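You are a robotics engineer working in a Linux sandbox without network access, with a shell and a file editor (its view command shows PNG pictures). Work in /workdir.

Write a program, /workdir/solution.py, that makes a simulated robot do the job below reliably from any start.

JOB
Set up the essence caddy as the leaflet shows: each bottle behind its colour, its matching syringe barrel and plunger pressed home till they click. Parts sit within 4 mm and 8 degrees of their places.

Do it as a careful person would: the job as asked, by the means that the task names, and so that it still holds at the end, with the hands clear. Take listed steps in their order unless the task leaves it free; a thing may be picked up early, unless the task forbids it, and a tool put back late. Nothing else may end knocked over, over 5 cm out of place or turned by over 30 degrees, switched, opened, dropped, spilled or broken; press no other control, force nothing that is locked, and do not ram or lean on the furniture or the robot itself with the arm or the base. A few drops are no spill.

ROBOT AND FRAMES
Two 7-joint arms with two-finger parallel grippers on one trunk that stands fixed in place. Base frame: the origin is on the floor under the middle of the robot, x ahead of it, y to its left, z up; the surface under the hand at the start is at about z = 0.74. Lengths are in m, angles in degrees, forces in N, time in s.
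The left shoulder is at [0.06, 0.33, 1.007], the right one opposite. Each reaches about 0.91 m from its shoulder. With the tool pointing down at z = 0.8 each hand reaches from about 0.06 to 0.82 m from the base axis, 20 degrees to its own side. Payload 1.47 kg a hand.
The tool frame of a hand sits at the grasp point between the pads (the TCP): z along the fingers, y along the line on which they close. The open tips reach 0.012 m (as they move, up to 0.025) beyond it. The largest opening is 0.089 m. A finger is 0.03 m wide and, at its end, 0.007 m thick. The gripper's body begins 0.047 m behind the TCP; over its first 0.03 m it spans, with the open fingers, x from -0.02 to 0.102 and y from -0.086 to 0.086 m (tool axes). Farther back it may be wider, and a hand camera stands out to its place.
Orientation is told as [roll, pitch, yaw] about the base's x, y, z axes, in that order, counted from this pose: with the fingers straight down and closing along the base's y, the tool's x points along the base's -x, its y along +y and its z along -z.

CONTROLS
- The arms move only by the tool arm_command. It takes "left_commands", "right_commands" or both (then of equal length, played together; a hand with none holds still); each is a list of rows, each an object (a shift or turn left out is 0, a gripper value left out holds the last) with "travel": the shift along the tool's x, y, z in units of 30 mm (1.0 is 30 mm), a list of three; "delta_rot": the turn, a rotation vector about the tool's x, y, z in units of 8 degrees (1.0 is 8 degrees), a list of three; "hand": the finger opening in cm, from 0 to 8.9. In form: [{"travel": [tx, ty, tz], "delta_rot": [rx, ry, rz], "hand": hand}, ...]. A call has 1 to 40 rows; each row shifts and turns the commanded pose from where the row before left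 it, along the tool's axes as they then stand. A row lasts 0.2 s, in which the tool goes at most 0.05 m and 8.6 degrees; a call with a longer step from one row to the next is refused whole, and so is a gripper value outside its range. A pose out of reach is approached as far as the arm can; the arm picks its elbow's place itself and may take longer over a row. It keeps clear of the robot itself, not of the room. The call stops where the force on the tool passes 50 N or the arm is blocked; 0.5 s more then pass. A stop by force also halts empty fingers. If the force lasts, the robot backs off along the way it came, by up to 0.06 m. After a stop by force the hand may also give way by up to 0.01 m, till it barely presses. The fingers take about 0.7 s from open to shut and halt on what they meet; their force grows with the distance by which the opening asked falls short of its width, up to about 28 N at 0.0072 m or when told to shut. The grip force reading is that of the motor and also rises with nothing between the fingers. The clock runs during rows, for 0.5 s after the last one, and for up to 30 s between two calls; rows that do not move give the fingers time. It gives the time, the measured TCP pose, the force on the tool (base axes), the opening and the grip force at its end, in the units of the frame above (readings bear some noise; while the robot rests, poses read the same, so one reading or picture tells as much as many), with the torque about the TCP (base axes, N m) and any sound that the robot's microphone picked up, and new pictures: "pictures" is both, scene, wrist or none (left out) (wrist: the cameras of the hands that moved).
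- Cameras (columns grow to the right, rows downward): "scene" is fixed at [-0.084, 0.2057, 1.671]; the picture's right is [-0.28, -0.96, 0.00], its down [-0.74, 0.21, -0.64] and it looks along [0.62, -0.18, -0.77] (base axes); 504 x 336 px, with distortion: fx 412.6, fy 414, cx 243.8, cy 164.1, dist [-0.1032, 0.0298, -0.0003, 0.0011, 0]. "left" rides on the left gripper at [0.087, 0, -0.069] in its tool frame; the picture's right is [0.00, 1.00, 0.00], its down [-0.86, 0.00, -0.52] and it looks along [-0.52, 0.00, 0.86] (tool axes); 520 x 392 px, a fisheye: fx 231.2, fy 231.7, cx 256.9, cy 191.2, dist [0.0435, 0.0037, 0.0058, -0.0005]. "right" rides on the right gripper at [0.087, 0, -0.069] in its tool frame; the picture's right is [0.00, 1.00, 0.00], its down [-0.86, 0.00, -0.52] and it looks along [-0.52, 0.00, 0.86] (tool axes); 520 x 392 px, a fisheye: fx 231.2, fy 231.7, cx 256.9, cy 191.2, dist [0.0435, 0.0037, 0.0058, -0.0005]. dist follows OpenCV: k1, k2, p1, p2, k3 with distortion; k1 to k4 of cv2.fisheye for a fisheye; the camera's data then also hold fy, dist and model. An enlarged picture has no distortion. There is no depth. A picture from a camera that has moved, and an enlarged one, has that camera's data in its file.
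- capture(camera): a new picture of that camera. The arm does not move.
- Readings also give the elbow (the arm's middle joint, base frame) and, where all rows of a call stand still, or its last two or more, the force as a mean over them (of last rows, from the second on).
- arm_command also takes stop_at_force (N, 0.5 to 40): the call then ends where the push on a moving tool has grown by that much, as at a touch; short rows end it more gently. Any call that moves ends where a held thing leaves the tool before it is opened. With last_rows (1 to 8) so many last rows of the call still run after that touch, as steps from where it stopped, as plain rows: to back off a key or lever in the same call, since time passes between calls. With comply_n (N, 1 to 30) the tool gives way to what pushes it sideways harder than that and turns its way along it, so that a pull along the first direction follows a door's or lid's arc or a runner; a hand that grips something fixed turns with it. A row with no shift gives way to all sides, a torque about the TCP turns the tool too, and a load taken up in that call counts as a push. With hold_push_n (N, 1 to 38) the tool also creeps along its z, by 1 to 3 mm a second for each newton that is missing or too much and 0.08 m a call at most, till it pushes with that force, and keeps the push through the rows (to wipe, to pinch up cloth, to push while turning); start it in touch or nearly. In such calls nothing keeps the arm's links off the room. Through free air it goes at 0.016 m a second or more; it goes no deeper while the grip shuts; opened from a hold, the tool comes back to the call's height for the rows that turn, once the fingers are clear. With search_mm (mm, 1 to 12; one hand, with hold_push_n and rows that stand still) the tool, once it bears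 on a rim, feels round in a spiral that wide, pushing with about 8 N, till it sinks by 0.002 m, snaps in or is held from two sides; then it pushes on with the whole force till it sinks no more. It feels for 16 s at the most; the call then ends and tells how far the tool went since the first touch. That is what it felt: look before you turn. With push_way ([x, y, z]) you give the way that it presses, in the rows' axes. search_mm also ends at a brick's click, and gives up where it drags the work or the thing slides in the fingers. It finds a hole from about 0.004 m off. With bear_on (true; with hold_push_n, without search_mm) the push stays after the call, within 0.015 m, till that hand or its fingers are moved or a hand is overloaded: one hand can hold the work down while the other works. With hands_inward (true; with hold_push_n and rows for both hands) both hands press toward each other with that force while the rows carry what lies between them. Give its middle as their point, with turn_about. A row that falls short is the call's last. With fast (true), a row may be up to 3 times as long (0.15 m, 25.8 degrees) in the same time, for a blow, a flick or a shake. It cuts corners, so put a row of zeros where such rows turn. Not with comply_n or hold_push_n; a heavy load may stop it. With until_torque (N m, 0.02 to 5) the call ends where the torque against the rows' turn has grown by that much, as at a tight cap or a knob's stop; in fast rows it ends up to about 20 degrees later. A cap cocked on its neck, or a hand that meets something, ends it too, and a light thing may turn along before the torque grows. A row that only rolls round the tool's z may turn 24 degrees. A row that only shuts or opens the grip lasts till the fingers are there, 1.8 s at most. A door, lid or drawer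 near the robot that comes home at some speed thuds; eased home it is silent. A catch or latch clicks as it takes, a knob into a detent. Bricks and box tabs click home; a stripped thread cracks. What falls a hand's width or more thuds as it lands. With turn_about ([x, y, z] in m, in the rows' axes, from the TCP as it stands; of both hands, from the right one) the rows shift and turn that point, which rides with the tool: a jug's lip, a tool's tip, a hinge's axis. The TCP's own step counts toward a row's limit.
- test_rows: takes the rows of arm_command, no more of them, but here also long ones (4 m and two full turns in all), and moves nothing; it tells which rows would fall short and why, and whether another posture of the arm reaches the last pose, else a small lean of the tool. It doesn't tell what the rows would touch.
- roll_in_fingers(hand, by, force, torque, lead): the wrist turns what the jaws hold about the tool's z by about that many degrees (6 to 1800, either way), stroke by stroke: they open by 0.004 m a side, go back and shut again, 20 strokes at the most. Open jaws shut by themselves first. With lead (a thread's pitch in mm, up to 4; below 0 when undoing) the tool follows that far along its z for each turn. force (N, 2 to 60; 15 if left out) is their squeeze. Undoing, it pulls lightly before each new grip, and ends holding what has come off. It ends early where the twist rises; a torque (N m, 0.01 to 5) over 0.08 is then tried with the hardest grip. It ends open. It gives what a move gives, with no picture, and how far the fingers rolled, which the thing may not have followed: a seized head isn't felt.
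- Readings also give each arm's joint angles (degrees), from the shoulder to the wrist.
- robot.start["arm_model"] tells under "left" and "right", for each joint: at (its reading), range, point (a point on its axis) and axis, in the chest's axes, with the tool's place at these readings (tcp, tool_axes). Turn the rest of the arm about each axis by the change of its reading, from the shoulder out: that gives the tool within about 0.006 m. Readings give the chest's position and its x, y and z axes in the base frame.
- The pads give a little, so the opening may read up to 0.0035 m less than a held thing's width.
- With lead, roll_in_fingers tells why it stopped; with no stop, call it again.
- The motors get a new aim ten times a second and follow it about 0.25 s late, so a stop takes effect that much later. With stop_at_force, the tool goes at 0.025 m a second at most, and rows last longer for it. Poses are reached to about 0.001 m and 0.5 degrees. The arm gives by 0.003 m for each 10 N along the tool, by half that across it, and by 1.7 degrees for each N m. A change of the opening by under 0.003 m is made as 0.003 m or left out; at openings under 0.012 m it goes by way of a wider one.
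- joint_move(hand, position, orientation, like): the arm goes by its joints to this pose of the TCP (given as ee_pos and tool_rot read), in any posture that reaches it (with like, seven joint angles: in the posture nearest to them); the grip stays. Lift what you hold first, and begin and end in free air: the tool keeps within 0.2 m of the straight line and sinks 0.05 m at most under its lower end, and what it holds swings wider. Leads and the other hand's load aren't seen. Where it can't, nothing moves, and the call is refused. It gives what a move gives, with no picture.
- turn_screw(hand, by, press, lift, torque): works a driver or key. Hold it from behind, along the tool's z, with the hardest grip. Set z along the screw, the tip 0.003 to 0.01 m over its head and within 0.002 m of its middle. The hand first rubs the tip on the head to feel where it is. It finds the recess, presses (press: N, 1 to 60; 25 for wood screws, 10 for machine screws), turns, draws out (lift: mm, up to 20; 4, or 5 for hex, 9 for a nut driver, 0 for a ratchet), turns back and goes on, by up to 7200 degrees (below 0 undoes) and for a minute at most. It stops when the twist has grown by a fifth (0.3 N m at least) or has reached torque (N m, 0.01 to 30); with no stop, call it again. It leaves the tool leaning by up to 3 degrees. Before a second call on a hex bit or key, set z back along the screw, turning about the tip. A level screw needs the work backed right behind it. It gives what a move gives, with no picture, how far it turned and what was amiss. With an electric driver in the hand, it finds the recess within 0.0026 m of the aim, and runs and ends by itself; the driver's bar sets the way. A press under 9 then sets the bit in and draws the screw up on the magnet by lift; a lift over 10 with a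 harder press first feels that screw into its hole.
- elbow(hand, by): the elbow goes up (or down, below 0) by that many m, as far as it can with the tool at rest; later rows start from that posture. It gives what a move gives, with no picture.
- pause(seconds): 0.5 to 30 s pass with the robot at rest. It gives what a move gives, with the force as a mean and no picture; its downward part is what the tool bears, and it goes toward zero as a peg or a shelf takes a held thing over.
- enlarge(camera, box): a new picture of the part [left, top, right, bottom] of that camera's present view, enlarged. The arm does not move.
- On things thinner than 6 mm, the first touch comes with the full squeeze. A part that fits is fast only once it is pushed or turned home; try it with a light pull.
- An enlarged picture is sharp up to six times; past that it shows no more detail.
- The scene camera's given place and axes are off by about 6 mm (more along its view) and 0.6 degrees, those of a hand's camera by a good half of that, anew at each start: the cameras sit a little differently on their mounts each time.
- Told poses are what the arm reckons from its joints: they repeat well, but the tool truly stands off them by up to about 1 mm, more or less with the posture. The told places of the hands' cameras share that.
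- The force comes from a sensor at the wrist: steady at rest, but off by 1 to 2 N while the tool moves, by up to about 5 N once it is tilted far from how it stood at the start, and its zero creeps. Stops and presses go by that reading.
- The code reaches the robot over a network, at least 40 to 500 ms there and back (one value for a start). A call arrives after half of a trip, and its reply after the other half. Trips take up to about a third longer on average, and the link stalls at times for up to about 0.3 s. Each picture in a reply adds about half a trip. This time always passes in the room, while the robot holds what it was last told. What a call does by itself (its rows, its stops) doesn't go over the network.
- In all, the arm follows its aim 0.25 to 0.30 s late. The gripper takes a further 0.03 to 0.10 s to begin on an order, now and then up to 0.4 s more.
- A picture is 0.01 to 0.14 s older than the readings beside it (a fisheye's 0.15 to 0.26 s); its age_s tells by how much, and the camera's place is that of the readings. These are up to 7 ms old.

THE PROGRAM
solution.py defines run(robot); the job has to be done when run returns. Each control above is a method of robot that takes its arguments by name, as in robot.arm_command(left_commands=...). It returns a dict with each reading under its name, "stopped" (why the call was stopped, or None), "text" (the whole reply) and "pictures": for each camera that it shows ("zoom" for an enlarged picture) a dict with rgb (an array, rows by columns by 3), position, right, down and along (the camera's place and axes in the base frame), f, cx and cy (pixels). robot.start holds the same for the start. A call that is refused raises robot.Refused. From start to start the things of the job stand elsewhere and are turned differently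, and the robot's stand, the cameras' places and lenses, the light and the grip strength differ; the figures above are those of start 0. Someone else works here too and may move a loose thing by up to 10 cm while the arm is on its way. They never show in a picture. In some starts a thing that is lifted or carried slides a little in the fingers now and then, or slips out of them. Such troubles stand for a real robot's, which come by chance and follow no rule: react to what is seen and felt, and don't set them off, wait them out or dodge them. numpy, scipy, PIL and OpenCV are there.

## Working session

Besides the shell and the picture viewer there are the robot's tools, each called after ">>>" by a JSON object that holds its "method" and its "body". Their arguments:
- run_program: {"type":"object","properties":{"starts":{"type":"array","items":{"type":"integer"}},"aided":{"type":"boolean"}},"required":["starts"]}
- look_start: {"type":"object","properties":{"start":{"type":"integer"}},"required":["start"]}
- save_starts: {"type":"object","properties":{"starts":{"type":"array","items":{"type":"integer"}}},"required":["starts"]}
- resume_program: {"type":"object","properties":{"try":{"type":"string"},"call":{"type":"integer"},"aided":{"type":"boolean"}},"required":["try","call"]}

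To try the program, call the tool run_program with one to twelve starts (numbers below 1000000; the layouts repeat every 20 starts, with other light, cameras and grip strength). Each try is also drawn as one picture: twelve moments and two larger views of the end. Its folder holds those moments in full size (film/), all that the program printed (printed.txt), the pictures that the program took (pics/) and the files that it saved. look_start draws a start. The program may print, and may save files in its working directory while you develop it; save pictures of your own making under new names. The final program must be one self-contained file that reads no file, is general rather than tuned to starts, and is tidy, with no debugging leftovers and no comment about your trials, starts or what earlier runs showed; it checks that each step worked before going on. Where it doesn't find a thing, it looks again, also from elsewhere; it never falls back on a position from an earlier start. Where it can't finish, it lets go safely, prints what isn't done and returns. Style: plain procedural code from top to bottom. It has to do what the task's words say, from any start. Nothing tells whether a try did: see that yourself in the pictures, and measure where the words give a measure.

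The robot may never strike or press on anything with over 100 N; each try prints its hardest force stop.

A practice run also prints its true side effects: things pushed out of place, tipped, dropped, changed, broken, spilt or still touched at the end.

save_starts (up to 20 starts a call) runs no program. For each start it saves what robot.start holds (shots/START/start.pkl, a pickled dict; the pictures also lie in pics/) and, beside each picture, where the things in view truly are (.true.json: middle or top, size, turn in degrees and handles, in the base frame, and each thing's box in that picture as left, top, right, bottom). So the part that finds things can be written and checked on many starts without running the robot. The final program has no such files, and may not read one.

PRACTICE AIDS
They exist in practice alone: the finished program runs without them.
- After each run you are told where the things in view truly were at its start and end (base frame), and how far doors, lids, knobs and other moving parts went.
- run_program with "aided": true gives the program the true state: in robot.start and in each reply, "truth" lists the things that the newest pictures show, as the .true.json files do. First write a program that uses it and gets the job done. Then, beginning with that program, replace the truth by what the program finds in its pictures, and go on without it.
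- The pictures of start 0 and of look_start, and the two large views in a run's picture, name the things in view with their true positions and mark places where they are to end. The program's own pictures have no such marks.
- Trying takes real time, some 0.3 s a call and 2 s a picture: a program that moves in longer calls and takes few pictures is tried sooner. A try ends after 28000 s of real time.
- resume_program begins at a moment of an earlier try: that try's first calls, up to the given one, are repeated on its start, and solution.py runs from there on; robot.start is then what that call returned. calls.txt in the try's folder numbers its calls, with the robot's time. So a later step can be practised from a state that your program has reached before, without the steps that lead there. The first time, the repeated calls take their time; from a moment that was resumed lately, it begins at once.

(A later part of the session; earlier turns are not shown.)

```bash
cd /workdir && ls && wc -l src.py && cat build.sh sl.sh drops.py devtail.py
```

```text
a.png
build.sh
cal_cam.pkl
cal_tool.pkl
chk.py
col.py
collect.py
data.py
devtail.py
drops.py
e.py
e1.py
ed.py
exp.sh
fall.py
hs.sh
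layouts.pkl
lib0.py
lib1.py
m_left.png
m_right.png
m_scene0.png
m_scene1.png
mm.py
mont.py
mont2.py
off.py
p1.py
pics
poses.pkl
rect.py
runs
shots
showlog.py
sl.sh
solution.py
src.py
src_v1.py
src_v2.py
start0
sv.py
t_b.py
t_c.py
t_cal.py
t_col.py
t_f.py
t_g.py
t_h.py
t_p.py
t_q.py
t_r.py
t_s.py
t_spot.py
truths.txt
v1.png
v2.png
vis.py
1089 src.py
#!/bin/bash
# build.sh dev|final
cd /workdir
if [ "$1" = final ]; then grep -v '# DEV$' src.py > solution.py; else cat src.py devtail.py > solution.py; fi
python3 -c "import ast;ast.parse(open('solution.py').read())" && wc -l solution.py
#!/bin/bash
# sl.sh prefix : the notable lines of a batch
for d in runs/$1_*; do echo "== $d $(tail -1 $d/printed.txt | cut -c1-80)"; grep -E "TROUBLE|FAILED|MOVED|Traceback|Error|clicked False|score 0\.[0-4]|share 0\.[0-5]|END|true tilt ([3-9]|[1-9][0-9])" $d/log.txt | cut -c1-${2:-230} | head -${3:-12}; done
def dropping(real):
    def put(robot, part, grip, b):
        hand = HAND_FOR[part[0]]
        if "rng" not in DEV:
            rng = DEV["rng"] = np.random.default_rng(int(robot.start["pictures"]["scene"]["rgb"].sum()))
            DEV["drops"] = [(k, COLOURS[i]) for k, n in zip(HAND_FOR, DROPS) for i in rng.permutation(3)[:n]]
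        if part not in DEV["drops"]: return real(robot, part, grip, b)
        DEV["drops"].remove(part)
        a, top, goal, f, was = hand_angles(hand), tool_pose(hand)[0], home_top(part), DEV["rng"].uniform(0.05, 1), known["opening"]
        if part[0] == "bottle":
            slide(robot, hand, [(0.1 * UP, 0.02)])
            go(robot, hand, tool_pose(hand)[0] + f * 0.7 * (goal - top) * [1, 1, 0], a + [0, 0, 25], 0.01)
        else:
            level = max(goal[2] + 0.06, 0.87 + size(part)[1])
            slide(robot, hand, [(0.045 * UP, 0.008)])
            travel(robot, hand, np.r_[(top + f * (goal - top))[:2], level], a + f * (b - a), size(part)[1] + 0.005)
        set_fingers(robot, hand, girth(part) + 0.02); set_fingers(robot, hand, was)
        known["reply"] = robot.pause(seconds=2); robot.capture(camera="scene")
        t = DEV["truth"].get(part[1] + " " + TRUE_NAME[part[0]])
        if t: note("DROPPED", part, t["centre"], t["tilt"], t["foot_top_z"])
        return False
    return put
put_bottle, put_barrel, put_plunger = map(dropping, (put_bottle, put_barrel, put_plunger))
DROPS = (1, 2, 2)


# ---------------------------------------------------------------- development only
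import pickle, time, traceback
np.set_printoptions(precision=4, suppress=True, linewidth=200)
DEV = {"truth": {}, "views": [], "log": [], "t": 0, "calls": 0, "elbow": 9, "force": 0}
TRUE_NAME = {"bottle": "essence bottle", "barrel": "syringe barrel", "plunger": "syringe plunger"}
def note(*a):
    DEV["log"].append("%5.1f #%d " % (DEV["t"], DEV["calls"]) + " ".join(str(x) for x in a))
def versus(part, top, axis=UP):
    t = DEV["truth"].get(part[1] + " " + TRUE_NAME[part[0]])
    if t is None: return str(np.round(top, 4))
    return "ERR %s true tilt %s" % (np.round((top - axis * size(part)[1] / 2 - t["centre"]) * 1000, 1), t["tilt"]) + ("" if axis is UP else " seen %.0f" % np.degrees(np.arccos(axis[2].clip(-1, 1))))
def peek(robot, hand, part, grip):
    if not DEV["truth"]: return ""
    place, axes = tool_pose(hand)
    top, axis = place + axes @ grip[0], axes @ grip[1]
    if DEV.get("peeked") != id(grip):
        DEV["peeked"] = id(grip); DEV["grip"] = grip
        tag(look_closely(robot, hand, [top, top - size(part)[1] * axis], 0.025), "held", part, top, axis)
        return "held %s %s %s" % (part, versus(part, top, axis), known["reply"][hand + "_joint angles"])
    return ""
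def versus_caddy(v):
    t = DEV["truth"].get("marble essence caddy")
    if t is None: return str(v[:3])
    return "ERR %s %.1f" % (np.round((v[:2] - t["centre"][:2]) * 1000, 1), (np.degrees(v[2]) - t["yaw"] + 180) % 360 - 180)
def keep(view, hand, picture):
    view["dev"] = dict(hand=hand, pic={k: v for k, v in picture.items() if k != "rgb"}, png=cv2.imencode(".png", picture["rgb"])[1], tool=view["tool"], mount=known["mount"][hand].copy(), white=known["white"][hand].copy(), truth=dict(DEV["truth"]), call=DEV["calls"], tags=[])
    DEV["views"].append(view["dev"])
def tag(view, *a):
    view["dev"]["tags"].append(a)
class Watch:
    def __init__(s, robot):
        s.robot = robot; s.start = robot.start; s.Refused = robot.Refused; s.see(robot.start)
    def see(s, r):
        for t in r.get("truth") or []:
            old = DEV["truth"].get(t["name"])
            if old and "centre" in t and "syringe p" not in t["name"] and "barrel" not in t["name"] and abs(old["centre"][2] - t["centre"][2]) < 0.002 and np.linalg.norm(np.subtract(old["centre"], t["centre"])) > 0.015 and t["foot_top_z"][0] < 0.745:
                note("TRUTH MOVED", t["name"], old["centre"], t["centre"])
            DEV["truth"][t["name"]] = t
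    def __getattr__(s, name):
        def call(**k):
            r = getattr(s.robot, name)(**k)
            DEV["calls"] += 1; DEV["t"] = r.get("time", DEV["t"]); s.see(r)
            for h in SIDE:
                if h + "_elbow" in r: DEV["elbow"] = min(DEV["elbow"], r[h + "_elbow"][2])
            if r.get("stopped") or r.get("heard"): note("    !", (r.get("stopped") or "").split(";")[0], r.get("heard"))
            if r.get("heard") and "thud" in r["heard"] or r.get("stopped") and "as was asked" not in r["stopped"]:
                note("TROUBLE", r["stopped"], r.get("heard"), [(r[h + "_ee_pos"], r[h + "_grip_width"], r[h + "_contact_force"]) for h in SIDE])
                if DEV.get("halt", 0):
                    for c in ("left", "right", "scene"): s.see(s.robot.capture(camera=c))
                    s.robot.pause(seconds=2); s.see(s.robot.capture(camera="scene"))
                    raise RuntimeError("trouble")
            return r
        return call
def watch(robot): return Watch(robot)
real_go = go
def go(robot, hand, place, angles, within=0.0007, touch=None):
    ok = real_go(robot, hand, place, angles, within, touch)
    if not ok: note("GO FAILED", hand, np.round(place, 3), np.round(angles), "off", np.round((tool_pose(hand)[0] - place) * 1000, 1), np.round(hand_angles(hand)), known["reply"][hand + "_joint angles"])
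    return ok
real_run = run
def run(robot):
    t0 = time.time()
    try:
        real_run(robot)
    except Exception:
        note(traceback.format_exc()); print(traceback.format_exc()[-600:])
    note("END calls", DEV["calls"], "pictures", len(DEV["views"]), "lowest elbow", DEV["elbow"], "real %.0f" % (time.time() - t0))
    open("log.txt", "w").write("\n".join(DEV["log"]) + "\n")
    pickle.dump(DEV["views"], open("views.pkl", "wb"))
```

```bash
cd /workdir && sed -n 1,420p src.py
```

```text
"""Sets up the essence caddy: bottles into their wells, then the barrels, then the plungers."""
from itertools import permutations

import cv2
import numpy as np
from scipy.optimize import least_squares
from scipy.sparse.csgraph import dijkstra
from scipy.spatial.transform import Rotation

# ---- The kit (m). A part is (kind, colour); where it is, is told by the middle of its top and its axis.
UP = np.array([0.0, 0.0, 1.0])
TABLE = 0.74
COLOURS = ("orange", "blue", "red")
CADDY_TOP = TABLE + 0.030
CADDY_HALF = (0.1135, 0.0445)
BLOCK_TOP = TABLE + 0.040
BLOCK_HALF = (0.067, 0.047)
LABEL_HALF = (0.0277, 0.0092)
LABEL_Y, WELL_Y, WELL_RADIUS = -0.030, 0.011, 0.0226
SLOT_X = {"red": -0.072, "blue": 0.0, "orange": 0.072}
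BODY_RADIUS = 0.0225
TOP_RADIUS = {"bottle": {"red": 0.0135, "blue": 0.0135, "orange": 0.0135},
              "barrel": {"red": 0.012, "blue": 0.0135, "orange": 0.0159},
              "plunger": {"red": 0.009, "blue": 0.0105, "orange": 0.0129}}
LENGTH = {"bottle": {"red": 0.088, "blue": 0.088, "orange": 0.088},
          "barrel": {"red": 0.072, "blue": 0.088, "orange": 0.100},
          "plunger": {"red": 0.078, "blue": 0.094, "orange": 0.106}}
BORE = {"red": 0.006, "blue": 0.0075, "orange": 0.0099}
STORED_FOOT = {"bottle": TABLE, "barrel": TABLE + 0.006, "plunger": TABLE + 0.006}
HOME_FOOT = {"bottle": TABLE + 0.008, "barrel": TABLE + 0.086, "plunger": TABLE + 0.099}

# ---- The robot. A hand's angles are (heading, lean, tilt) in degrees; at 0, 0, 0 the fingers
# point down with the camera on the far side, and a tilt swings the fingers away from the robot.
SIDE = {"left": 1, "right": -1}
HAND_FOR = {"bottle": "left", "barrel": "right", "plunger": "right"}
CAMERA_AT = np.array([0.087, 0.0, -0.0695])
CAMERA_AXES = np.array([[0, 1, 0], [-0.8564, 0, -0.5163], [-0.5163, 0, 0.8564]]).T
FINGER_TIP = 0.025
HIGH = 1.08
# A hold is the point of a part between the pads: (depth under the part's top, distance beyond the TCP).
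PLAIN_HOLD = {"bottle": (0.038, 0.004), "barrel": (0.0, 0.004), "plunger": (0.0, 0.004)}
BEST_TILT = {"bottle": 0, "barrel": 15, "plunger": 15}
# Where to feel for a mouth, in steps ahead of and beside the hand.
TRIALS = sorted(((ahead, aside, 0) for ahead in range(-3, 4) for aside in (-1, 0, 1)), key=lambda t: np.hypot(t[0], 2.5 * t[1]))[:17]

known = {}


def ramp(x, low, high):
    return np.clip((x - low) / (high - low), 0, 1)


def unit(v):
    return v / (np.linalg.norm(v, axis=-1, keepdims=True) + 1e-12)


def turn(yaw):
    return Rotation.from_euler("z", yaw).as_matrix()


def size(part):
    kind, colour = part
    return TOP_RADIUS[kind][colour], LENGTH[kind][colour]


def girth(part):
    return 2 * (BODY_RADIUS if part[0] == "bottle" else size(part)[0])


def stretches(part):
    """A part's outline from its top down: (map, the map's step at the outline, from depth, to depth, radius)."""
    (kind, colour), (radius, length), bore = part, size(part), BORE[part[1]]
    if kind == "bottle":
        return [("light", 0.6, 0, 0.016, radius), (colour, 0.8, 0.035, 0.062, BODY_RADIUS),
                ("plain", 0.6, 0.062, length, BODY_RADIUS)]
    if kind == "barrel":
        return [(colour, 0.8, 0, 0.0025, radius), (colour, 0.8, 0.0025, 0.025, bore + 0.001),
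                ("light", 0.5, 0.025, length - 0.009, bore + 0.001)]
    return [(colour, 0.8, 0, 0.0025, radius), (colour, 0.8, 0.0025, length - 0.008, bore - 0.0015),
            ("light", -0.5, length - 0.008, length, bore - 0.0005)]


def width_at(part, hold):
    return 2 * stretches(part)[1 if hold[0] else 0][-1]


def opening_for(part, hold):
    return width_at(part, hold) + (0.014 if hold == PLAIN_HOLD[part[0]] else 0.010)


def gap_to(points, part, top, axis):
    """How far points are outside a part."""
    along = (points - top) @ axis
    aside = np.linalg.norm(points - top - along[:, None] * axis, axis=1) - girth(part) / 2
    return np.max([aside, along, -along - size(part)[1]], axis=0)


def circle(count):
    angles = np.arange(count) * 2 * np.pi / count
    return np.c_[np.cos(angles), np.sin(angles), np.zeros(count)]


def caddy_point(x, y, z):
    caddy = known["caddy"]
    return turn(caddy[2]) @ [x, y, z] + [*caddy[:2], 0]


def caddy_corners():
    return [caddy_point(x * CADDY_HALF[0], y * CADDY_HALF[1], CADDY_TOP) for x in (-1, 1) for y in (-1, 1)]


def caddy_ways():
    """The level directions along the caddy to the robot's left, and across it toward the leaflet."""
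    across = turn(known["caddy"][2])[:, 1]
    away = across * np.sign(across[:2] @ known["caddy"][:2])
    return np.cross(UP, away), away


def home_top(part):
    return caddy_point(SLOT_X[part[1]], WELL_Y, HOME_FOOT[part[0]] + size(part)[1])


# ---------------------------------------------------------------- moving

def tool_axes(angles):
    heading, lean, tilt = angles
    return Rotation.from_euler("ZXY", [heading, lean, -tilt], degrees=True).as_matrix() * [1, -1, -1]


def tool_pose(hand):
    reply = known["reply"]
    axes = Rotation.from_euler("xyz", reply[hand + "_tool_rot"], degrees=True).as_matrix() * [-1, 1, -1]
    return np.array(reply[hand + "_ee_pos"]), axes


def angles_of(axes, heading_near):
    heading, lean, tilt = Rotation.from_matrix(axes * [1, -1, -1]).as_euler("ZXY", degrees=True)
    return np.array([heading_near + (heading - heading_near + 180) % 360 - 180, lean, -tilt])


def hand_angles(hand):
    known["heading"][hand] = (angles := angles_of(tool_pose(hand)[1], known["heading"][hand]))[0]
    return angles


def play(robot, hand, rows, touch=None):
    """Plays rows on one arm, with `touch` (N) only till it meets something; tells whether all of them ran."""
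    options = {"stop_at_force": touch} if touch else {}
    for first in range(0, len(rows), 40):
        reply = known["reply"] = robot.arm_command(**{hand + "_commands": rows[first:first + 40]}, **options)
        known["clicked"] |= "snap" in str(reply.get("heard"))
        if reply["stopped"]:
            return False
    return True


def go(robot, hand, place, angles, within=0.0007, touch=None):
    """Moves in a straight line and corrects what is left; tells whether it got there."""
    for _ in range(3):
        here, axes = tool_pose(hand)
        start = hand_angles(hand)
        way, swing = place - here, np.array(angles) - start
        if np.linalg.norm(way) < within and np.abs(swing).max() < 700 * within:
            return True
        count = int(max(np.linalg.norm(way) / (0.01 if touch else 0.04), np.abs(swing).sum() / 8, 1)) + 1
        rows = []
        for i in range(1, count + 1):
            after = tool_axes(start + swing * i / count)
            rows.append({"travel": (axes.T @ way / count / 0.03).tolist(),
                         "delta_rot": (Rotation.from_matrix(axes.T @ after).as_rotvec(degrees=True) / 8).tolist()})
            axes = after
        done = play(robot, hand, rows + [{}], touch)
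        known["heading"][hand] = angles[0] if done else start[0] + swing[0] / 2
        if not done:
            return False
    return np.linalg.norm(place - tool_pose(hand)[0]) < within + 0.002


def slide(robot, hand, legs, touch=None):
    """Shifts the hand by (way, step) legs from where it was last sent; tells whether it went all the way."""
    axes = tool_pose(hand)[1]
    rows = []
    for way, step in legs:
        count = int(np.linalg.norm(way) / step) + 1
        rows += [{"travel": (axes.T @ way / count / 0.03).tolist()}] * count
    return play(robot, hand, rows + [{}], touch)


def set_fingers(robot, hand, opening):
    known["opening"] = max(opening, 0)
    play(robot, hand, [{"hand": 100 * known["opening"]}, {}])


def safe_level(start, end, hang):
    """The height at which the hand, with so much hanging under it, clears all that stands along the way."""
    way = (end - start)[:2]
    level = TABLE + 0.115
    for top, _ in known["parts"].values():
        along = np.clip((top - start)[:2] @ way / (way @ way + 1e-9), 0, 1)
        if np.linalg.norm((top - start)[:2] - along * way) < 0.11:
            level = max(level, top[2])
    return level + hang + 0.015


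def travel(robot, hand, place, angles, hang=0.03):
    """Up, across and down."""
    here, axes = tool_pose(hand)
    lowest = min((hand_outline(0.089) @ turned[2]).min() for turned in (axes, tool_axes(angles)))
    level = safe_level(here, place, max(hang, -lowest))
    if here[2] < level - 0.005 and not go(robot, hand, np.r_[here[:2], level], hand_angles(hand), 0.01):
        return False
    if place[2] < level - 0.005 and not go(robot, hand, np.r_[place[:2], level], angles, 0.01):
        return False
    return go(robot, hand, place, angles, 0.004)


def park(robot, hand):
    travel(robot, hand, np.array([0.40, 0.38 * SIDE[hand], HIGH]), (0, 0, 10))
    set_fingers(robot, hand, 0.089)


def way_round(start, end, others):
    """The cost and the corners of a level way for a bottle, round the others and over the table; or (1, None)."""
    left, away = caddy_ways()
    posts = others + [caddy_point(0, 0, 0) + x * left + 0.12 * away for x in np.linspace(-0.2, 0.2, 9)]
    nodes = np.vstack([start, end] + [post + 0.073 * circle(12) for post in posts])[:, :2]
    legs = nodes[None] - nodes[:, None]
    table = np.array([start, *others, *caddy_corners()])[:, :2] @ circle(24)[:, :2].T
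    outside = ramp((nodes @ circle(24)[:, :2].T - table.max(axis=0)).max(axis=1), 0.02, 0.04)
    costs = np.linalg.norm(legs, axis=-1) + 0.005 + 0.3 * (outside + outside[:, None])
    for post in posts:
        offsets = post[:2] - nodes[:, None]
        along = np.clip((offsets * legs).sum(axis=-1) / ((legs ** 2).sum(axis=-1) + 1e-12), 0, 1)
        room = min(0.068, np.linalg.norm(offsets[:2], axis=-1).min() - 0.003)
        costs[np.linalg.norm(offsets - along[..., None] * legs, axis=-1) < room] = 0
    total, following = dijkstra(costs, indices=1, return_predecessors=True)
    if total[0] > 1:
        return 1, None
    corners = [following[0]]
    while corners[-1] != 1:
        corners.append(following[corners[-1]])
    return total[0], [np.r_[nodes[corner], end[2]] for corner in corners]


def cost_of_order(bottles):
    """What the ways to the wells cost in all, when the bottles go in that order."""
    tops, total = dict(known["seen"]), 0
    for part in bottles:
        total += way_round(tops.pop(part), home_top(part), list(tops.values()))[0]
        tops[part] = home_top(part)
    return total


# ---------------------------------------------------------------- choosing how to hold the hand

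def shoulder(hand):
    return np.array([0.06, 0.33 * SIDE[hand], 1.007])


def bearing(hand, place):
    way = place[:2] - shoulder(hand)[:2]
    return np.degrees(np.arctan2(way[1], way[0]))


def reach_slack(hand, place, axes):
    """How far the wrist stays from being stretched out or folded up."""
    flange = place - 0.247 * axes[:, 2] - shoulder(hand)
    wrist = flange - 0.076 * unit(flange - (flange @ axes[:, 2]) * axes[:, 2])
    return min(0.645 - np.linalg.norm(wrist), np.linalg.norm(wrist) - 0.18, np.linalg.norm(wrist[:2]) - 0.14)


def hand_outline(opening):
    """Points on the outside of the fingers, knuckles, camera, body and wrist, in the tool frame."""
    fingers = [(x, side * (opening / 2 + out), z) for x in (-0.015, 0, 0.015) for side in (-1, 1)
               for out, z in ((0.007, 0.025), (0.014, 0.008), (0.026, -0.02), (0.036, -0.035), (0.045, -0.05))]
    camera = [(x, y, -0.047) for x in (-0.02, 0.02, 0.06, 0.102) for y in (-0.035, 0, 0.035)]
    body = [(-0.045, y, z) for y in (-0.03, 0, 0.03) for z in (-0.08, -0.11, -0.14)]
    wrist = [(-0.055, y, z) for y in (-0.04, 0, 0.04) for z in (-0.18, -0.22, -0.26)]
    return np.array(fingers + camera + body + wrist)


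def crowding(place, axes, opening, ignored):
    """A cost that grows as the hand comes near things; 100 or more where it would touch one."""
    points = place + hand_outline(opening) @ axes.T
    offsets = points - caddy_point(0, 0, TABLE)
    on_caddy = np.abs(offsets @ turn(known["caddy"][2]))
    on_block = np.abs((points - [*known["block"][:2], TABLE]) @ turn(known["block"][2]))
    gaps = [offsets[:, 2], (on_caddy - [*CADDY_HALF, CADDY_TOP - TABLE]).max(axis=1),
            (on_block - [*BLOCK_HALF, BLOCK_TOP - TABLE]).max(axis=1)]
    gaps += [gap_to(points, part, *pose) for part, pose in known["parts"].items() if part not in ignored]
    gaps = np.min(gaps, axis=1)
    leaflet = np.maximum(0.06 + offsets[:, 2] / 2 - offsets @ caddy_ways()[1], on_caddy[:, 0] - 0.26).min()
    near, touching = np.maximum(0.016 - gaps, 0) / 0.005, np.maximum(0.0025 - gaps, 0) / 0.0025
    return (near ** 2 + 100 * touching).sum() + 4 * ramp(-leaflet, -0.02, 0.03)


def grip_place(top, axis, hold, axes):
    """Where the hand stands, turned like that, to hold a part."""
    return top - hold[0] * axis - hold[1] * axes[:, 2]


def under_camera(top, axes, height):
    """Where the hand stands, at that height, when its camera is right above a place."""
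    back = max((axes @ CAMERA_AT) @ (out := unit(axes[:, 0] * [1, 1, 0])), 0.04)
    return np.r_[(top - back * out)[:2], height]


def best_angles(part, top, axis, hold, tilt, opening, high, ignored):
    """The cheapest (cost, hand angles) for holding a part at a place, with that tilt against the part's axis."""
    hand, options = HAND_FOR[part[0]], [(np.inf, ())]
    ahead, leaning = bearing(hand, top), Rotation.align_vectors([axis], [UP])[0].as_matrix()
    for spin in np.degrees(np.arctan2(axis[1], axis[0])) + np.arange(0, 360, 10):
        axes = leaning @ tool_axes((spin, 0, tilt))
        if abs(axes[2, 1]) > 0.55:
            continue
        angles = angles_of(axes, ahead)
        if abs(angles[0] - ahead) > (135 if axis is UP else 150) or not -45 < angles[2] < 95:
            continue
        place = grip_place(top, axis, hold, axes)
        spots = [place, np.r_[place[:2], high]] + [under_camera(top, axes, high)] * (axis is UP)
        slack = min(reach_slack(hand, spot, axes) for spot in spots)
        awkward = (((angles - [ahead, 0, BEST_TILT[part[0]]]) / [60, 10, 14]) ** 2).sum()
        strain = (max(0.04 - slack, 0) / 0.015) ** 2 + 100 * (slack < 0)
        options.append((awkward + strain + crowding(place, axes, opening, ignored), tuple(angles)))
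    return min(options)


def best_put(part, hold, tilt, high):
    goal, slot = home_top(part), [other for other in known["parts"] if other[1] == part[1]]
    ignored = [other for other in slot if other == part or other in known["placed"]]
    return best_angles(part, goal, UP, hold, tilt, girth(part) + 0.014, max(high, goal[2] + 0.07), ignored)


def other_holds(part, axis):
    """The (hold, tilt) pairs for a part that is hard to get at: by the fingertips, or by its body clear of its flange."""
    radius, length = size(part)
    depths = [0.0] * (part[0] != "bottle") + list(np.arange(0.032, length - 0.035, 0.011))
    return [((depth, out), tilt) for depth in depths for out in (0.004, 0.012, 0.016, 0.019, 0.022)
            for tilt in (range(0, 61, 10) if axis is UP else range(-40, 91, 10))
            if depth == 0 or part[0] == "bottle" or depth * abs(np.sin(np.radians(tilt))) - radius * np.cos(np.radians(tilt)) > 0.018]


def choose_hold(part):
    """A hold, and hand angles for taking a part and for putting it in upright."""
    top, axis = known["parts"][part]
    high = safe_level(top, home_top(part), size(part)[1] - PLAIN_HOLD[part[0]][0])
    plain = [(PLAIN_HOLD[part[0]], tilt) for tilt in range(0, 61, 5)]
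    options = []
    for holds in [plain] * (axis is UP) + [other_holds(part, axis)]:
        for hold, tilt in holds:
            take_cost, take_angles = best_angles(part, top, axis, hold, tilt, opening_for(part, hold), high, [part])
            put_cost, put_angles = best_put(part, hold, tilt, high)
            unsure = (hold[1] / 0.004) ** 2 + 40 * (hold[0] == 0 and axis is not UP)
            options.append((take_cost + put_cost + unsure, hold, take_angles, put_angles))
        if min(options)[0] < 100:
            break
    _, hold, take_angles, put_angles = min(options)
    note("plan", part, "cost %.1f" % min(options)[0], np.round(hold, 3), np.round(take_angles), np.round(put_angles))  # DEV
    return hold, np.array(take_angles), np.array(put_angles)


def easy_angles(part, angles):
    """Hand angles for looking or pushing straight down on a part's home: these, unless they are tilted too far."""
    if -1 < angles[2] < 61:
        return angles
    return np.array(min(best_put(part, PLAIN_HOLD[part[0]], tilt, 0) for tilt in range(0, 61, 5))[1])


# ---------------------------------------------------------------- pictures

def colour_maps(rgb, white):
    """For each pixel: how red, blue, orange and colourless it is (0 to 1), and its log brightness."""
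    rgb = cv2.GaussianBlur(rgb.astype(np.float32), (0, 0), 0.7) * (white.mean() / white).astype(np.float32)
    log = np.log(rgb + 5)
    u, v = log[..., 0] - log[..., 1], log[..., 2] - log[..., 1]
    return {"red": ramp(u - np.abs(v - 0.04), 0.2, 0.6),
            "blue": ramp(np.minimum(-u, v), 0.08, 0.32),
            "orange": ramp(u, 0.27, 0.47) * ramp(-v / np.maximum(u, 0.1), 0.35, 0.65),
            "plain": 1 - ramp(np.hypot(u, v), 0.10, 0.24),
            "light": np.log(rgb.min(axis=2) + 10)}


def seat_camera(view, mount):
    """Places the view's camera from its tool pose and the mount's error (shift, turn)."""
    place, axes = view["tool"]
    view["at"] = place + axes @ (CAMERA_AT + mount[:3])
    view["axes"] = axes @ CAMERA_AXES @ Rotation.from_rotvec(mount[3:]).as_matrix()


def make_view(hand, picture):
    view = {"tool": tool_pose(hand), "fisheye": picture.get("dist"), "middle": (picture["cx"], picture["cy"]),
            "focal": (picture["f"], picture.get("fy", picture["f"])),
            "maps": colour_maps(picture["rgb"], known["white"][hand])}
    seat_camera(view, known["mount"][hand])
    keep(view, hand, picture)  # DEV
    return view


def project(view, points):
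    q = (points - view["at"]) @ view["axes"]
    if view["fisheye"] is None:
        scale = 1 / np.maximum(q[..., 2], 1e-6)
    else:
        off = np.maximum(np.hypot(q[..., 0], q[..., 1]), 1e-9)
        angle = np.minimum(np.arctan2(off, q[..., 2]), 1.5)
        scale = angle * (1 + sum(k * angle ** (2 * i + 2) for i, k in enumerate(view["fisheye"]))) / off
    return q[..., :2] * scale[..., None] * view["focal"] + view["middle"]


def look(robot, hand):
    return make_view(hand, robot.capture(camera=hand)["pictures"][hand])


def look_closely(robot, hand, points, margin):
    """An enlarged picture of some points and so much round them."""
    lens = known["lens"][hand]
    lens["tool"] = tool_pose(hand)
    seat_camera(lens, known["mount"][hand])
    pixels = project(lens, np.array(points))
    rim = lens["focal"][0] * margin / np.linalg.norm(np.array(points) - lens["at"], axis=1, keepdims=True)
```

```bash
cd /workdir && sed -n 420,780p src.py
```

```text
    rim = lens["focal"][0] * margin / np.linalg.norm(np.array(points) - lens["at"], axis=1, keepdims=True)
    low, high = (pixels - rim).min(axis=0), (pixels + rim).max(axis=0)
    rows, columns = lens["maps"]["light"].shape
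    half = np.clip((high - low).max() / 2, 30, rows / 2 - 1)
    middle = np.clip((low + high) / 2, half, np.array([columns, rows]) - 1 - half)
    box = [int(v) for v in (*(middle - half), *(middle + half))]
    return make_view(hand, robot.enlarge(camera=hand, box=box)["pictures"]["zoom"])


def sample(view, name, points):
    """A map's values at rows of points in the room; nan outside the picture."""
    pixels = np.clip(project(view, points), -1e4, 1e4).astype(np.float32)
    return cv2.remap(view["maps"][name], pixels[..., 0], pixels[..., 1], cv2.INTER_LINEAR, borderValue=np.nan)


# ---------------------------------------------------------------- spotting things

def plane_grid(middle, half, step):
    xs, ys = (np.arange(-h, h + step / 2, step) for h in half)
    return np.stack(np.meshgrid(xs, ys, [0.0], indexing="ij"), axis=-1)[:, :, 0] + middle


def flatten(view, name, grid):
    return np.nan_to_num(sample(view, name, grid))


def ring_mean(image, inner, outer, step):
    cells = int(outer / step) + 1
    radius = np.hypot(*np.mgrid[-cells:cells + 1, -cells:cells + 1]) * step
    kernel = ((radius >= inner) & (radius <= outer)).astype(np.float32)
    return cv2.filter2D(image, -1, kernel / kernel.sum())


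def top_score(view, part, grid, step):
    """How much each place of a level grid looks like the top of that part."""
    (kind, colour), radius = part, size(part)[0]
    if kind == "bottle":
        light = flatten(view, "light", grid)
        hole = ramp(ring_mean(light, 0.007, 0.011, step) - ring_mean(light, 0, 0.003, step), 0, 1.0)
        plain = flatten(view, "plain", grid)
        white = ring_mean(plain * ramp(light, 4.0, 4.5), 0.007, 0.013, step)
        return np.sqrt(hole) * white ** 2 * ring_mean(plain, 0, 0.007, step)
    tint = flatten(view, colour, grid)
    alone = 1 - ring_mean(tint, radius + 0.002, radius + 0.005, step)
    if kind == "barrel":
        hollow = 1 - ring_mean(tint, 0, BORE[colour] - 0.002, step)
        return ring_mean(tint, BORE[colour] + 0.001, radius - 0.001, step) ** 2 * alone * hollow
    return ring_mean(tint, 0, radius - 0.001, step) ** 2 * ring_mean(tint, 0, 0.004, step) * alone ** 2


def band_score(views, caps, colour, grid):
    """How much of that colour shows where a bottle's band would be, in the views that see its side."""
    total, weights = 0, 0.05
    for view, cap in zip(views, caps):
        sight = unit(view["at"] - grid) * [1, 1, 0]
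        toward = unit(sight)
        across = np.cross(UP, toward)
        middle = grid - 0.05 * UP
        band = np.mean([flatten(view, colour, middle + BODY_RADIUS * (np.cos(a) * toward + np.sin(a) * across))
                        for a in (-0.7, 0, 0.7)], axis=0)
        paper = np.minimum(*[flatten(view, "plain", middle + side * across) for side in (-0.033, 0.033)])
        weight = cv2.dilate(cap, np.ones((3, 3))) * ramp(np.linalg.norm(sight, axis=-1), 0.15, 0.5)
        total, weights = total + weight * band * (1 - 0.9 * paper), weights + weight
    return total / weights


def agree(scores):
    """What one view alone shows counts a little, what a second confirms counts in full."""
    ranked = np.sort([cv2.dilate(s.astype(np.float32), np.ones((3, 3))) for s in scores], axis=0)
    return np.sqrt(ranked[-1] * (0.15 * ranked[-1] + 0.85 * ranked[-2])) + 0.05 * np.mean(scores, axis=0)


def spot_standing(views, part, middle):
    """The likeliest tops of a part, if it stands on the table or in the block."""
    step = 0.002
    grid = plane_grid([*middle[:2], STORED_FOOT[part[0]] + size(part)[1]], (0.36, 0.36), step)
    tops = [top_score(view, part, grid, step).clip(0) for view in views]
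    offsets = grid - caddy_point(0, 0, 0)
    beside_caddy = (np.abs(offsets @ turn(known["caddy"][2]))[..., :2] > CADDY_HALF).any(axis=-1)
    score = agree(tops) * beside_caddy * (offsets @ caddy_ways()[1] < 0.22)
    if part[0] == "bottle":
        score = score * np.sqrt(band_score(views, tops, part[1], grid))
    found = []
    while len(found) < 3 and score.max() > 0.15:
        found.append(grid[np.unravel_index(score.argmax(), score.shape)])
        note("spot", part, "%.2f" % score.max(), versus(part, found[-1]))  # DEV
        score[np.linalg.norm(grid - found[-1], axis=-1) < 0.025] = 0
    return found


def outline_score(views, part, tops, axes, blur):
    """For rows of tops and axes: how well the part's outline, lying so, shows in the views (0 to 1)."""
    ring = circle(10) @ turn(np.pi / 10).T
    cos, sin = np.r_[ring[:, 0], [-1, 1] * 5][:, None], np.r_[ring[:, 1], [0] * 10][:, None]
    share = np.r_[ring[:, 1] < 0, np.repeat(np.linspace(0.1, 0.9, 5), 2)][:, None]
    score, tops, axes = 1, tops[:, None], axes[:, None]
    for name, step, first, last, radius in stretches(part):
        depths, gain = first + share * (last - first), 0
        painted = (sin != 0) & (depths > 0.02) & (depths < size(part)[1] - 0.01)
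        for view in views:
            sight = unit(view["at"] - tops + (first + last) / 2 * axes)
            facing, across = (sight * axes).sum(axis=-1, keepdims=True), unit(np.cross(axes, sight))
            flip = np.where(painted, -np.sign(facing * sin), 1)
            radial = radius * (cos * across - flip * np.sign(facing) * sin * np.cross(across, axes))
            points = tops - depths * axes + radial
            normals = blur * unit(flip * cos * (np.abs(facing) + 0.01) * across + sin * np.cross(sight, across))
            drop = np.nan_to_num(sample(view, name, points - normals) - sample(view, name, points + normals)) / step
            hidden = np.linalg.norm(radial + depths * (sight / facing.clip(1e-3) - axes), axis=-1) < size(part)[0] - 0.001
            gain = gain + np.where(hidden & (first > 0), 0.3, drop.clip(-0.3, 1)).mean(axis=1) / len(views)
        score = score * (0.15 + gain.clip(0)) / 1.15
    return score ** (1 / 3)


def guess_poses(views, part, middle, reach, ruled_out, random):
    """Many random (tops, axes) for a part, laid through the places where the views agree on its colour."""
    grid = np.vstack([plane_grid([*middle[:2], height], (reach, reach), reach / 75)
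                      for height in np.arange(TABLE + 0.006, TABLE + 0.22, 0.005)])
    seeds = grid.reshape(-1, 3)
    weights = sum(flatten(view, part[1], grid) for view in views).ravel().astype(float) ** 8 + 1e-9
    for other, (top, axis) in ruled_out:
        weights[gap_to(seeds, other, top, axis) < 0.004] = 0
    _, _, first, last, _ = stretches(part)[1]
    axes = unit(random.normal(size=(30000, 3)) * [1, 1, 0.5] + np.outer(random.random(30000) < 0.2, 4 * UP))
    return random.choice(seeds, len(axes), p=weights / weights.sum()) + random.uniform(first, last, (len(axes), 1)) * axes, axes


def spot_fallen(views, part, middle, reach, ruled_out, blurs):
    """The likeliest (score, top, axis) of a part that may lie, lean or stand anyhow: guesses improve by random steps."""
    random = np.random.default_rng(len(ruled_out))
    tops, axes = guess_poses(views, part, middle, reach, ruled_out, random)
    best = np.argsort(-outline_score(views, part, tops, axes, blurs[0]))[:300]
    for blur in blurs:
        shape = (2, len(best), 3000 // len(best))
        shift, swing = random.normal(size=(*shape, 3)) * [1, 1, 2.5] * random.uniform(0, 1.2 * blur, (*shape, 1))
        shift[:, 0] = swing[:, 0] = 0
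        tops, axes = (tops[best, None] + shift).reshape(-1, 3), unit(axes[best, None] + (shift - swing) / size(part)[1]).reshape(-1, 3)
        scores = outline_score(views, part, tops, axes, blur)
        best = scores.reshape(shape[1:]).argmax(axis=1) + np.arange(shape[1]) * shape[2]
        best = best[np.argsort(-scores[best])[:int(0.8 * len(best)) + 1]]
    return scores[best[0]], tops[best[0]], axes[best[0]]


def settle(part, top, axis):
    """Sets a part that all but stands on a floor, or all but lies on the table, exactly so."""
    length = size(part)[1]
    ends = np.array([top, top - length * axis])
    if axis[2] > np.cos(np.radians(7)):
        floors = np.array([TABLE, STORED_FOOT[part[0]], HOME_FOOT["bottle"], CADDY_TOP, BLOCK_TOP, ends[1, 2] + 0.005])
        nearest = np.abs(floors - ends[1, 2]).argmin()
        return (top if nearest == len(floors) - 1 else np.r_[top[:2], floors[nearest] + length]), UP
    resting = TABLE + np.array([girth(part) / 2, stretches(part)[-1][-1]])
    if np.abs(ends[:, 2] - resting).max() < 0.006:
        ends[:, 2] = resting
    return ends[0], unit(ends[0] - ends[1])


def spot_caddy(view):
    """The caddy's likeliest (x, y, yaw), by its labels and wells, or None."""
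    step = 0.004
    grid = plane_grid([0.55, 0.0, CADDY_TOP], (0.42, 0.5), step)
    flat = {name: cv2.blur(flatten(view, name, grid), (3, 3)) for name in view["maps"]}
    best, caddy = 0.03, None
    for yaw in np.radians(np.arange(0, 360, 4)):
        def at(name, x, y):
            return np.roll(flat[name], -np.round(turn(yaw)[:2, :2] @ [x, y] / step).astype(int), axis=(0, 1))
        marble = (at("light", -0.036, WELL_Y) + at("light", 0.036, WELL_Y)) / 2
        score = at("plain", -0.036, WELL_Y) + at("plain", 0.036, WELL_Y)
        for colour, x in SLOT_X.items():
            score = score * (0.1 + sum(at(colour, x + dx, LABEL_Y) for dx in (-0.02, 0, 0.02)) / 3)
            if ("bottle", colour) not in known["placed"]:
                score = score * (0.3 + 0.7 * ramp(marble - at("light", x, WELL_Y), 0.3, 1.1))
        if score.max() > best:
            best, caddy = score.max(), np.r_[grid[np.unravel_index(score.argmax(), score.shape)][:2], yaw]
    note("spot caddy %.2f" % best, caddy)  # DEV
    return caddy


# ---------------------------------------------------------------- measuring things

def find_edges(view, name, sign, points, normals, reach):
    """Rays (camera axes) to where a map falls most steeply near the points, and which are clear edges."""
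    steps = np.linspace(-reach, reach, 41)
    profile = sign * sample(view, name, points[:, None] + steps[:, None] * normals[:, None])
    drop = np.nan_to_num(profile[:, :-4] - profile[:, 4:])
    peak = drop.max(axis=1)
    near = np.abs(np.arange(drop.shape[1]) - drop.argmax(axis=1)[:, None]) <= 4
    weight = np.maximum(drop - peak[:, None] / 2, 0) * near + 1e-9
    offset = weight @ steps[2:-2] / weight.sum(axis=1)
    return (points + offset[:, None] * normals - view["at"]) @ view["axes"], peak > 0.12


def meet_plane(view, rays, point, normal):
    rays = rays @ view["axes"].T
    return view["at"] + rays * (((point - view["at"]) @ normal) / (rays @ normal))[:, None]


def caddy_edges():
    """The edges on the caddy's top, in its own frame: (map, sign, points, normals)."""
    def rectangle(middle, half, counts):
        pairs = [(np.roll([side * half[axis], t * half[1 - axis]], axis) + middle, np.roll([side, 0], axis))
                 for axis in (0, 1) for side in (-1, 1) for t in np.linspace(-0.85, 0.85, counts[1 - axis])]
        return np.pad(np.array(pairs), ((0, 0), (0, 0), (0, 1))).transpose(1, 0, 2)
    edges = [("light", 1, *rectangle((0, 0), CADDY_HALF, (24, 12)))]
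    for colour, x in SLOT_X.items():
        edges.append((colour, 1, *rectangle((x, LABEL_Y), LABEL_HALF, (10, 4))))
        if ("bottle", colour) not in known["placed"]:
            edges.append(("light", -1, [x, WELL_Y, 0] + WELL_RADIUS * circle(24), circle(24)))
    return edges


def fit_caddy(views, caddy, mount, mount_doubt):
    """Fits the caddy's (x, y, yaw) and the camera's mount to the edges; also tells the share that fits."""
    values = np.r_[caddy, mount]
    edges = caddy_edges()
    for reach in (0.008, 0.004, 0.002):
        seen = []
        for view in views:
            seat_camera(view, values[3:])
            for name, sign, points, normals in edges:
                axes = turn(values[2])
                rays, clear = find_edges(view, name, sign, [*values[:2], CADDY_TOP] + points @ axes.T, normals @ axes.T, reach)
                seen.append((view, rays[clear], points[clear], normals[clear]))

        def misfit(v):
            middle, axes = np.r_[v[:2], CADDY_TOP], turn(v[2])
            for view in views:
                seat_camera(view, v[3:])
            gaps = [(((meet_plane(view, rays, middle, UP) - middle) @ axes - points) * normals).sum(axis=1)
                    for view, rays, points, normals in seen]
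            return np.concatenate(gaps) / 0.0003

        def softened(v):
            gaps = misfit(v)
            return np.r_[np.sign(gaps) * np.sqrt(np.log1p(gaps ** 2)), (v[3:] - mount) / mount_doubt / [1, 1, 1, 2, 2, 2]]

        values = least_squares(softened, values, x_scale=1e-3, max_nfev=40).x
    share = (np.abs(misfit(values)) < 2.5).sum() / (len(views) * sum(len(edge[2]) for edge in edges))
    note("caddy", len(views), "share %.2f" % share, versus_caddy(values), np.round(values[3:] * 1000, 1))  # DEV
    return values[:3], values[3:], share


def part_rings(part):
    """The round edges at a part's top: (map, sign, radius, depth on the camera's side, depth on the far side)."""
    kind, colour = part
    if kind == "bottle":
        return [("light", -1, 0.0032, 0.004, 0.004)]
    return [(colour, 1, size(part)[0], 0.002, 0.0)] + [(colour, -1, BORE[colour], 0.0, 0.002)] * (kind == "barrel")


def fit_top(view, part, top):
    """Fits an upright part's top to its round edges; also tells the share that fits."""
    outward = circle(72)
    for reach in (0.002, 0.001):
        rims, radii = [], []
        for name, sign, radius, near_depth, far_depth in part_rings(part):
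            depths = np.where(outward @ (view["at"] - top) > radius, near_depth, far_depth)
            points = top - np.outer(depths, UP) + radius * outward
            rays, clear = find_edges(view, name, sign, points, outward, reach)
            rims += list(meet_plane(view, rays, points, UP)[clear, :2])
            radii += [radius] * clear.sum()
        if len(radii) < 10:
            return top, 0

        def misfit(middle):
            return (np.linalg.norm(np.array(rims) - middle, axis=1) - radii) / 0.00025

        top = np.r_[least_squares(misfit, top[:2], loss="cauchy", x_scale=1e-3).x, top[2]]
    return top, (np.abs(misfit(top[:2])) < 2).sum() / len(outward) / len(part_rings(part))


def spot_top(view, part, guess, slack):
    """The top of an upright part within `slack` of a guess, roughly; None if it isn't there."""
    step = 0.0005
    grid = plane_grid(guess, [slack + size(part)[0] + 0.005] * 2, step)
    score = top_score(view, part, grid, step) * (np.linalg.norm(grid - guess, axis=-1) < slack)
    note("spot top", part, "score %.2f" % score.max(), versus(part, grid[np.unravel_index(score.argmax(), score.shape)]))  # DEV
    tag(view, "top", part, guess)  # DEV
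    return grid[np.unravel_index(score.argmax(), score.shape)] if score.max() > 0.3 else None


def measure_top(robot, hand, part, guess, slack=0.015):
    """The top of an upright part near a guess, from a close look straight down; None if it isn't there."""
    view = look_closely(robot, hand, [guess], slack + size(part)[0] + 0.006)
    top = spot_top(view, part, guess, slack)
    if top is None:
        return None
    top, share = fit_top(view, part, top)
    note("top", part, "share %.2f" % share, versus(part, top))  # DEV
    return top if share > 0.5 else None


# ---------------------------------------------------------------- finding things

def view_from_above(robot, hand, place, height, off=0):
    """Brings the camera above a place, or as near as it gets, with the hand turned about `off` from the arm's line."""
    options = []
    for tilt in range(0, 51, 10):
        for swing in range(-120, 121, 15):
            angles = (bearing(hand, place) + swing, 0, tilt)
            axes = tool_axes(angles)
            for short in (0, -0.06, 0.06, 0.12, 0.2, 0.3):
                spot = under_camera(place - short * unit((place - shoulder(hand)) * [1, 1, 0]), axes, height)
                strain = max(0.04 - reach_slack(hand, spot, axes), 0) / 0.012
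                cost = ((swing - off) / 30) ** 2 + ((tilt - 12) / 15) ** 2 + strain ** 2 + abs(short) / 0.005
                options.append((cost, angles, tuple(spot)))
    _, angles, spot = min(options)
    return travel(robot, hand, np.array(spot), angles)


def measure_caddy(robot, hand):
    """Brings the caddy's place up to date from a close look; tells whether it is there."""
    view, mount = look_closely(robot, hand, caddy_corners(), 0.015), known["mount"][hand]
    caddy, _, share = fit_caddy([view], known["caddy"], mount, 1e-6 if mount.any() else 0.001)
    if share < 0.6 - 0.07 * min(len(known["placed"]), 3):
        return False
    known["caddy"] = caddy
    known["parts"].update({part: (home_top(part), UP) for part in known["placed"]})
    return True


def find_caddy(robot, hand):
    """Looks for the caddy from one place after another; tells whether it was found."""
    before = known["caddy"]
    for x, y, tilt in ((0.44, 0.06, 15), (0.46, 0.06, 40), (0.34, 0.0, 5), (0.45, -0.1, 20), (0.42, 0.25, 25), (0.5, -0.05, 45)):
        travel(robot, hand, np.array([x, y * SIDE[hand], HIGH]), (0, 0, tilt))
        known["caddy"] = spot_caddy(look(robot, hand))
        if known["caddy"] is not None and measure_caddy(robot, hand):
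            return True
    known["caddy"] = before
    return False


def check_caddy(robot, hand):
    view_from_above(robot, hand, caddy_point(0, 0, CADDY_TOP), 0.98)
    return measure_caddy(robot, hand) or find_caddy(robot, hand)


def calibrate(robot, hand):
    """Finds how the hand's camera sits on its mount, from three views of the caddy."""
    views = []
    for x, off in ((-0.05, 55), (0.0, 0), (0.05, -55)):
        view_from_above(robot, hand, caddy_point(0, 0, CADDY_TOP) + x * caddy_ways()[0], 0.94, off)
        views.append(look_closely(robot, hand, caddy_corners(), 0.015))
    caddy, mount, share = fit_caddy(views, known["caddy"], np.zeros(6), 0.001)
    if share > 0.7:
        known["caddy"], known["mount"][hand] = caddy, mount
    return share > 0.7


def find_standing(robot, hand, views, part, middle, tried):
    """Checks from above the places where a part seems to stand; gives its (top, axis) or None."""
    for top in spot_standing(views, part, middle):
        taken = [other for other, _ in known["parts"].values()] + [other for name, other in tried if name == part]
        if all(np.linalg.norm((top - other)[:2]) > 0.015 for other in taken):
            tried.append((part, top))
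            view_from_above(robot, hand, top, 1.04)
            top = measure_top(robot, hand, part, top)
            if top is not None:
                return top, UP
    return None
```

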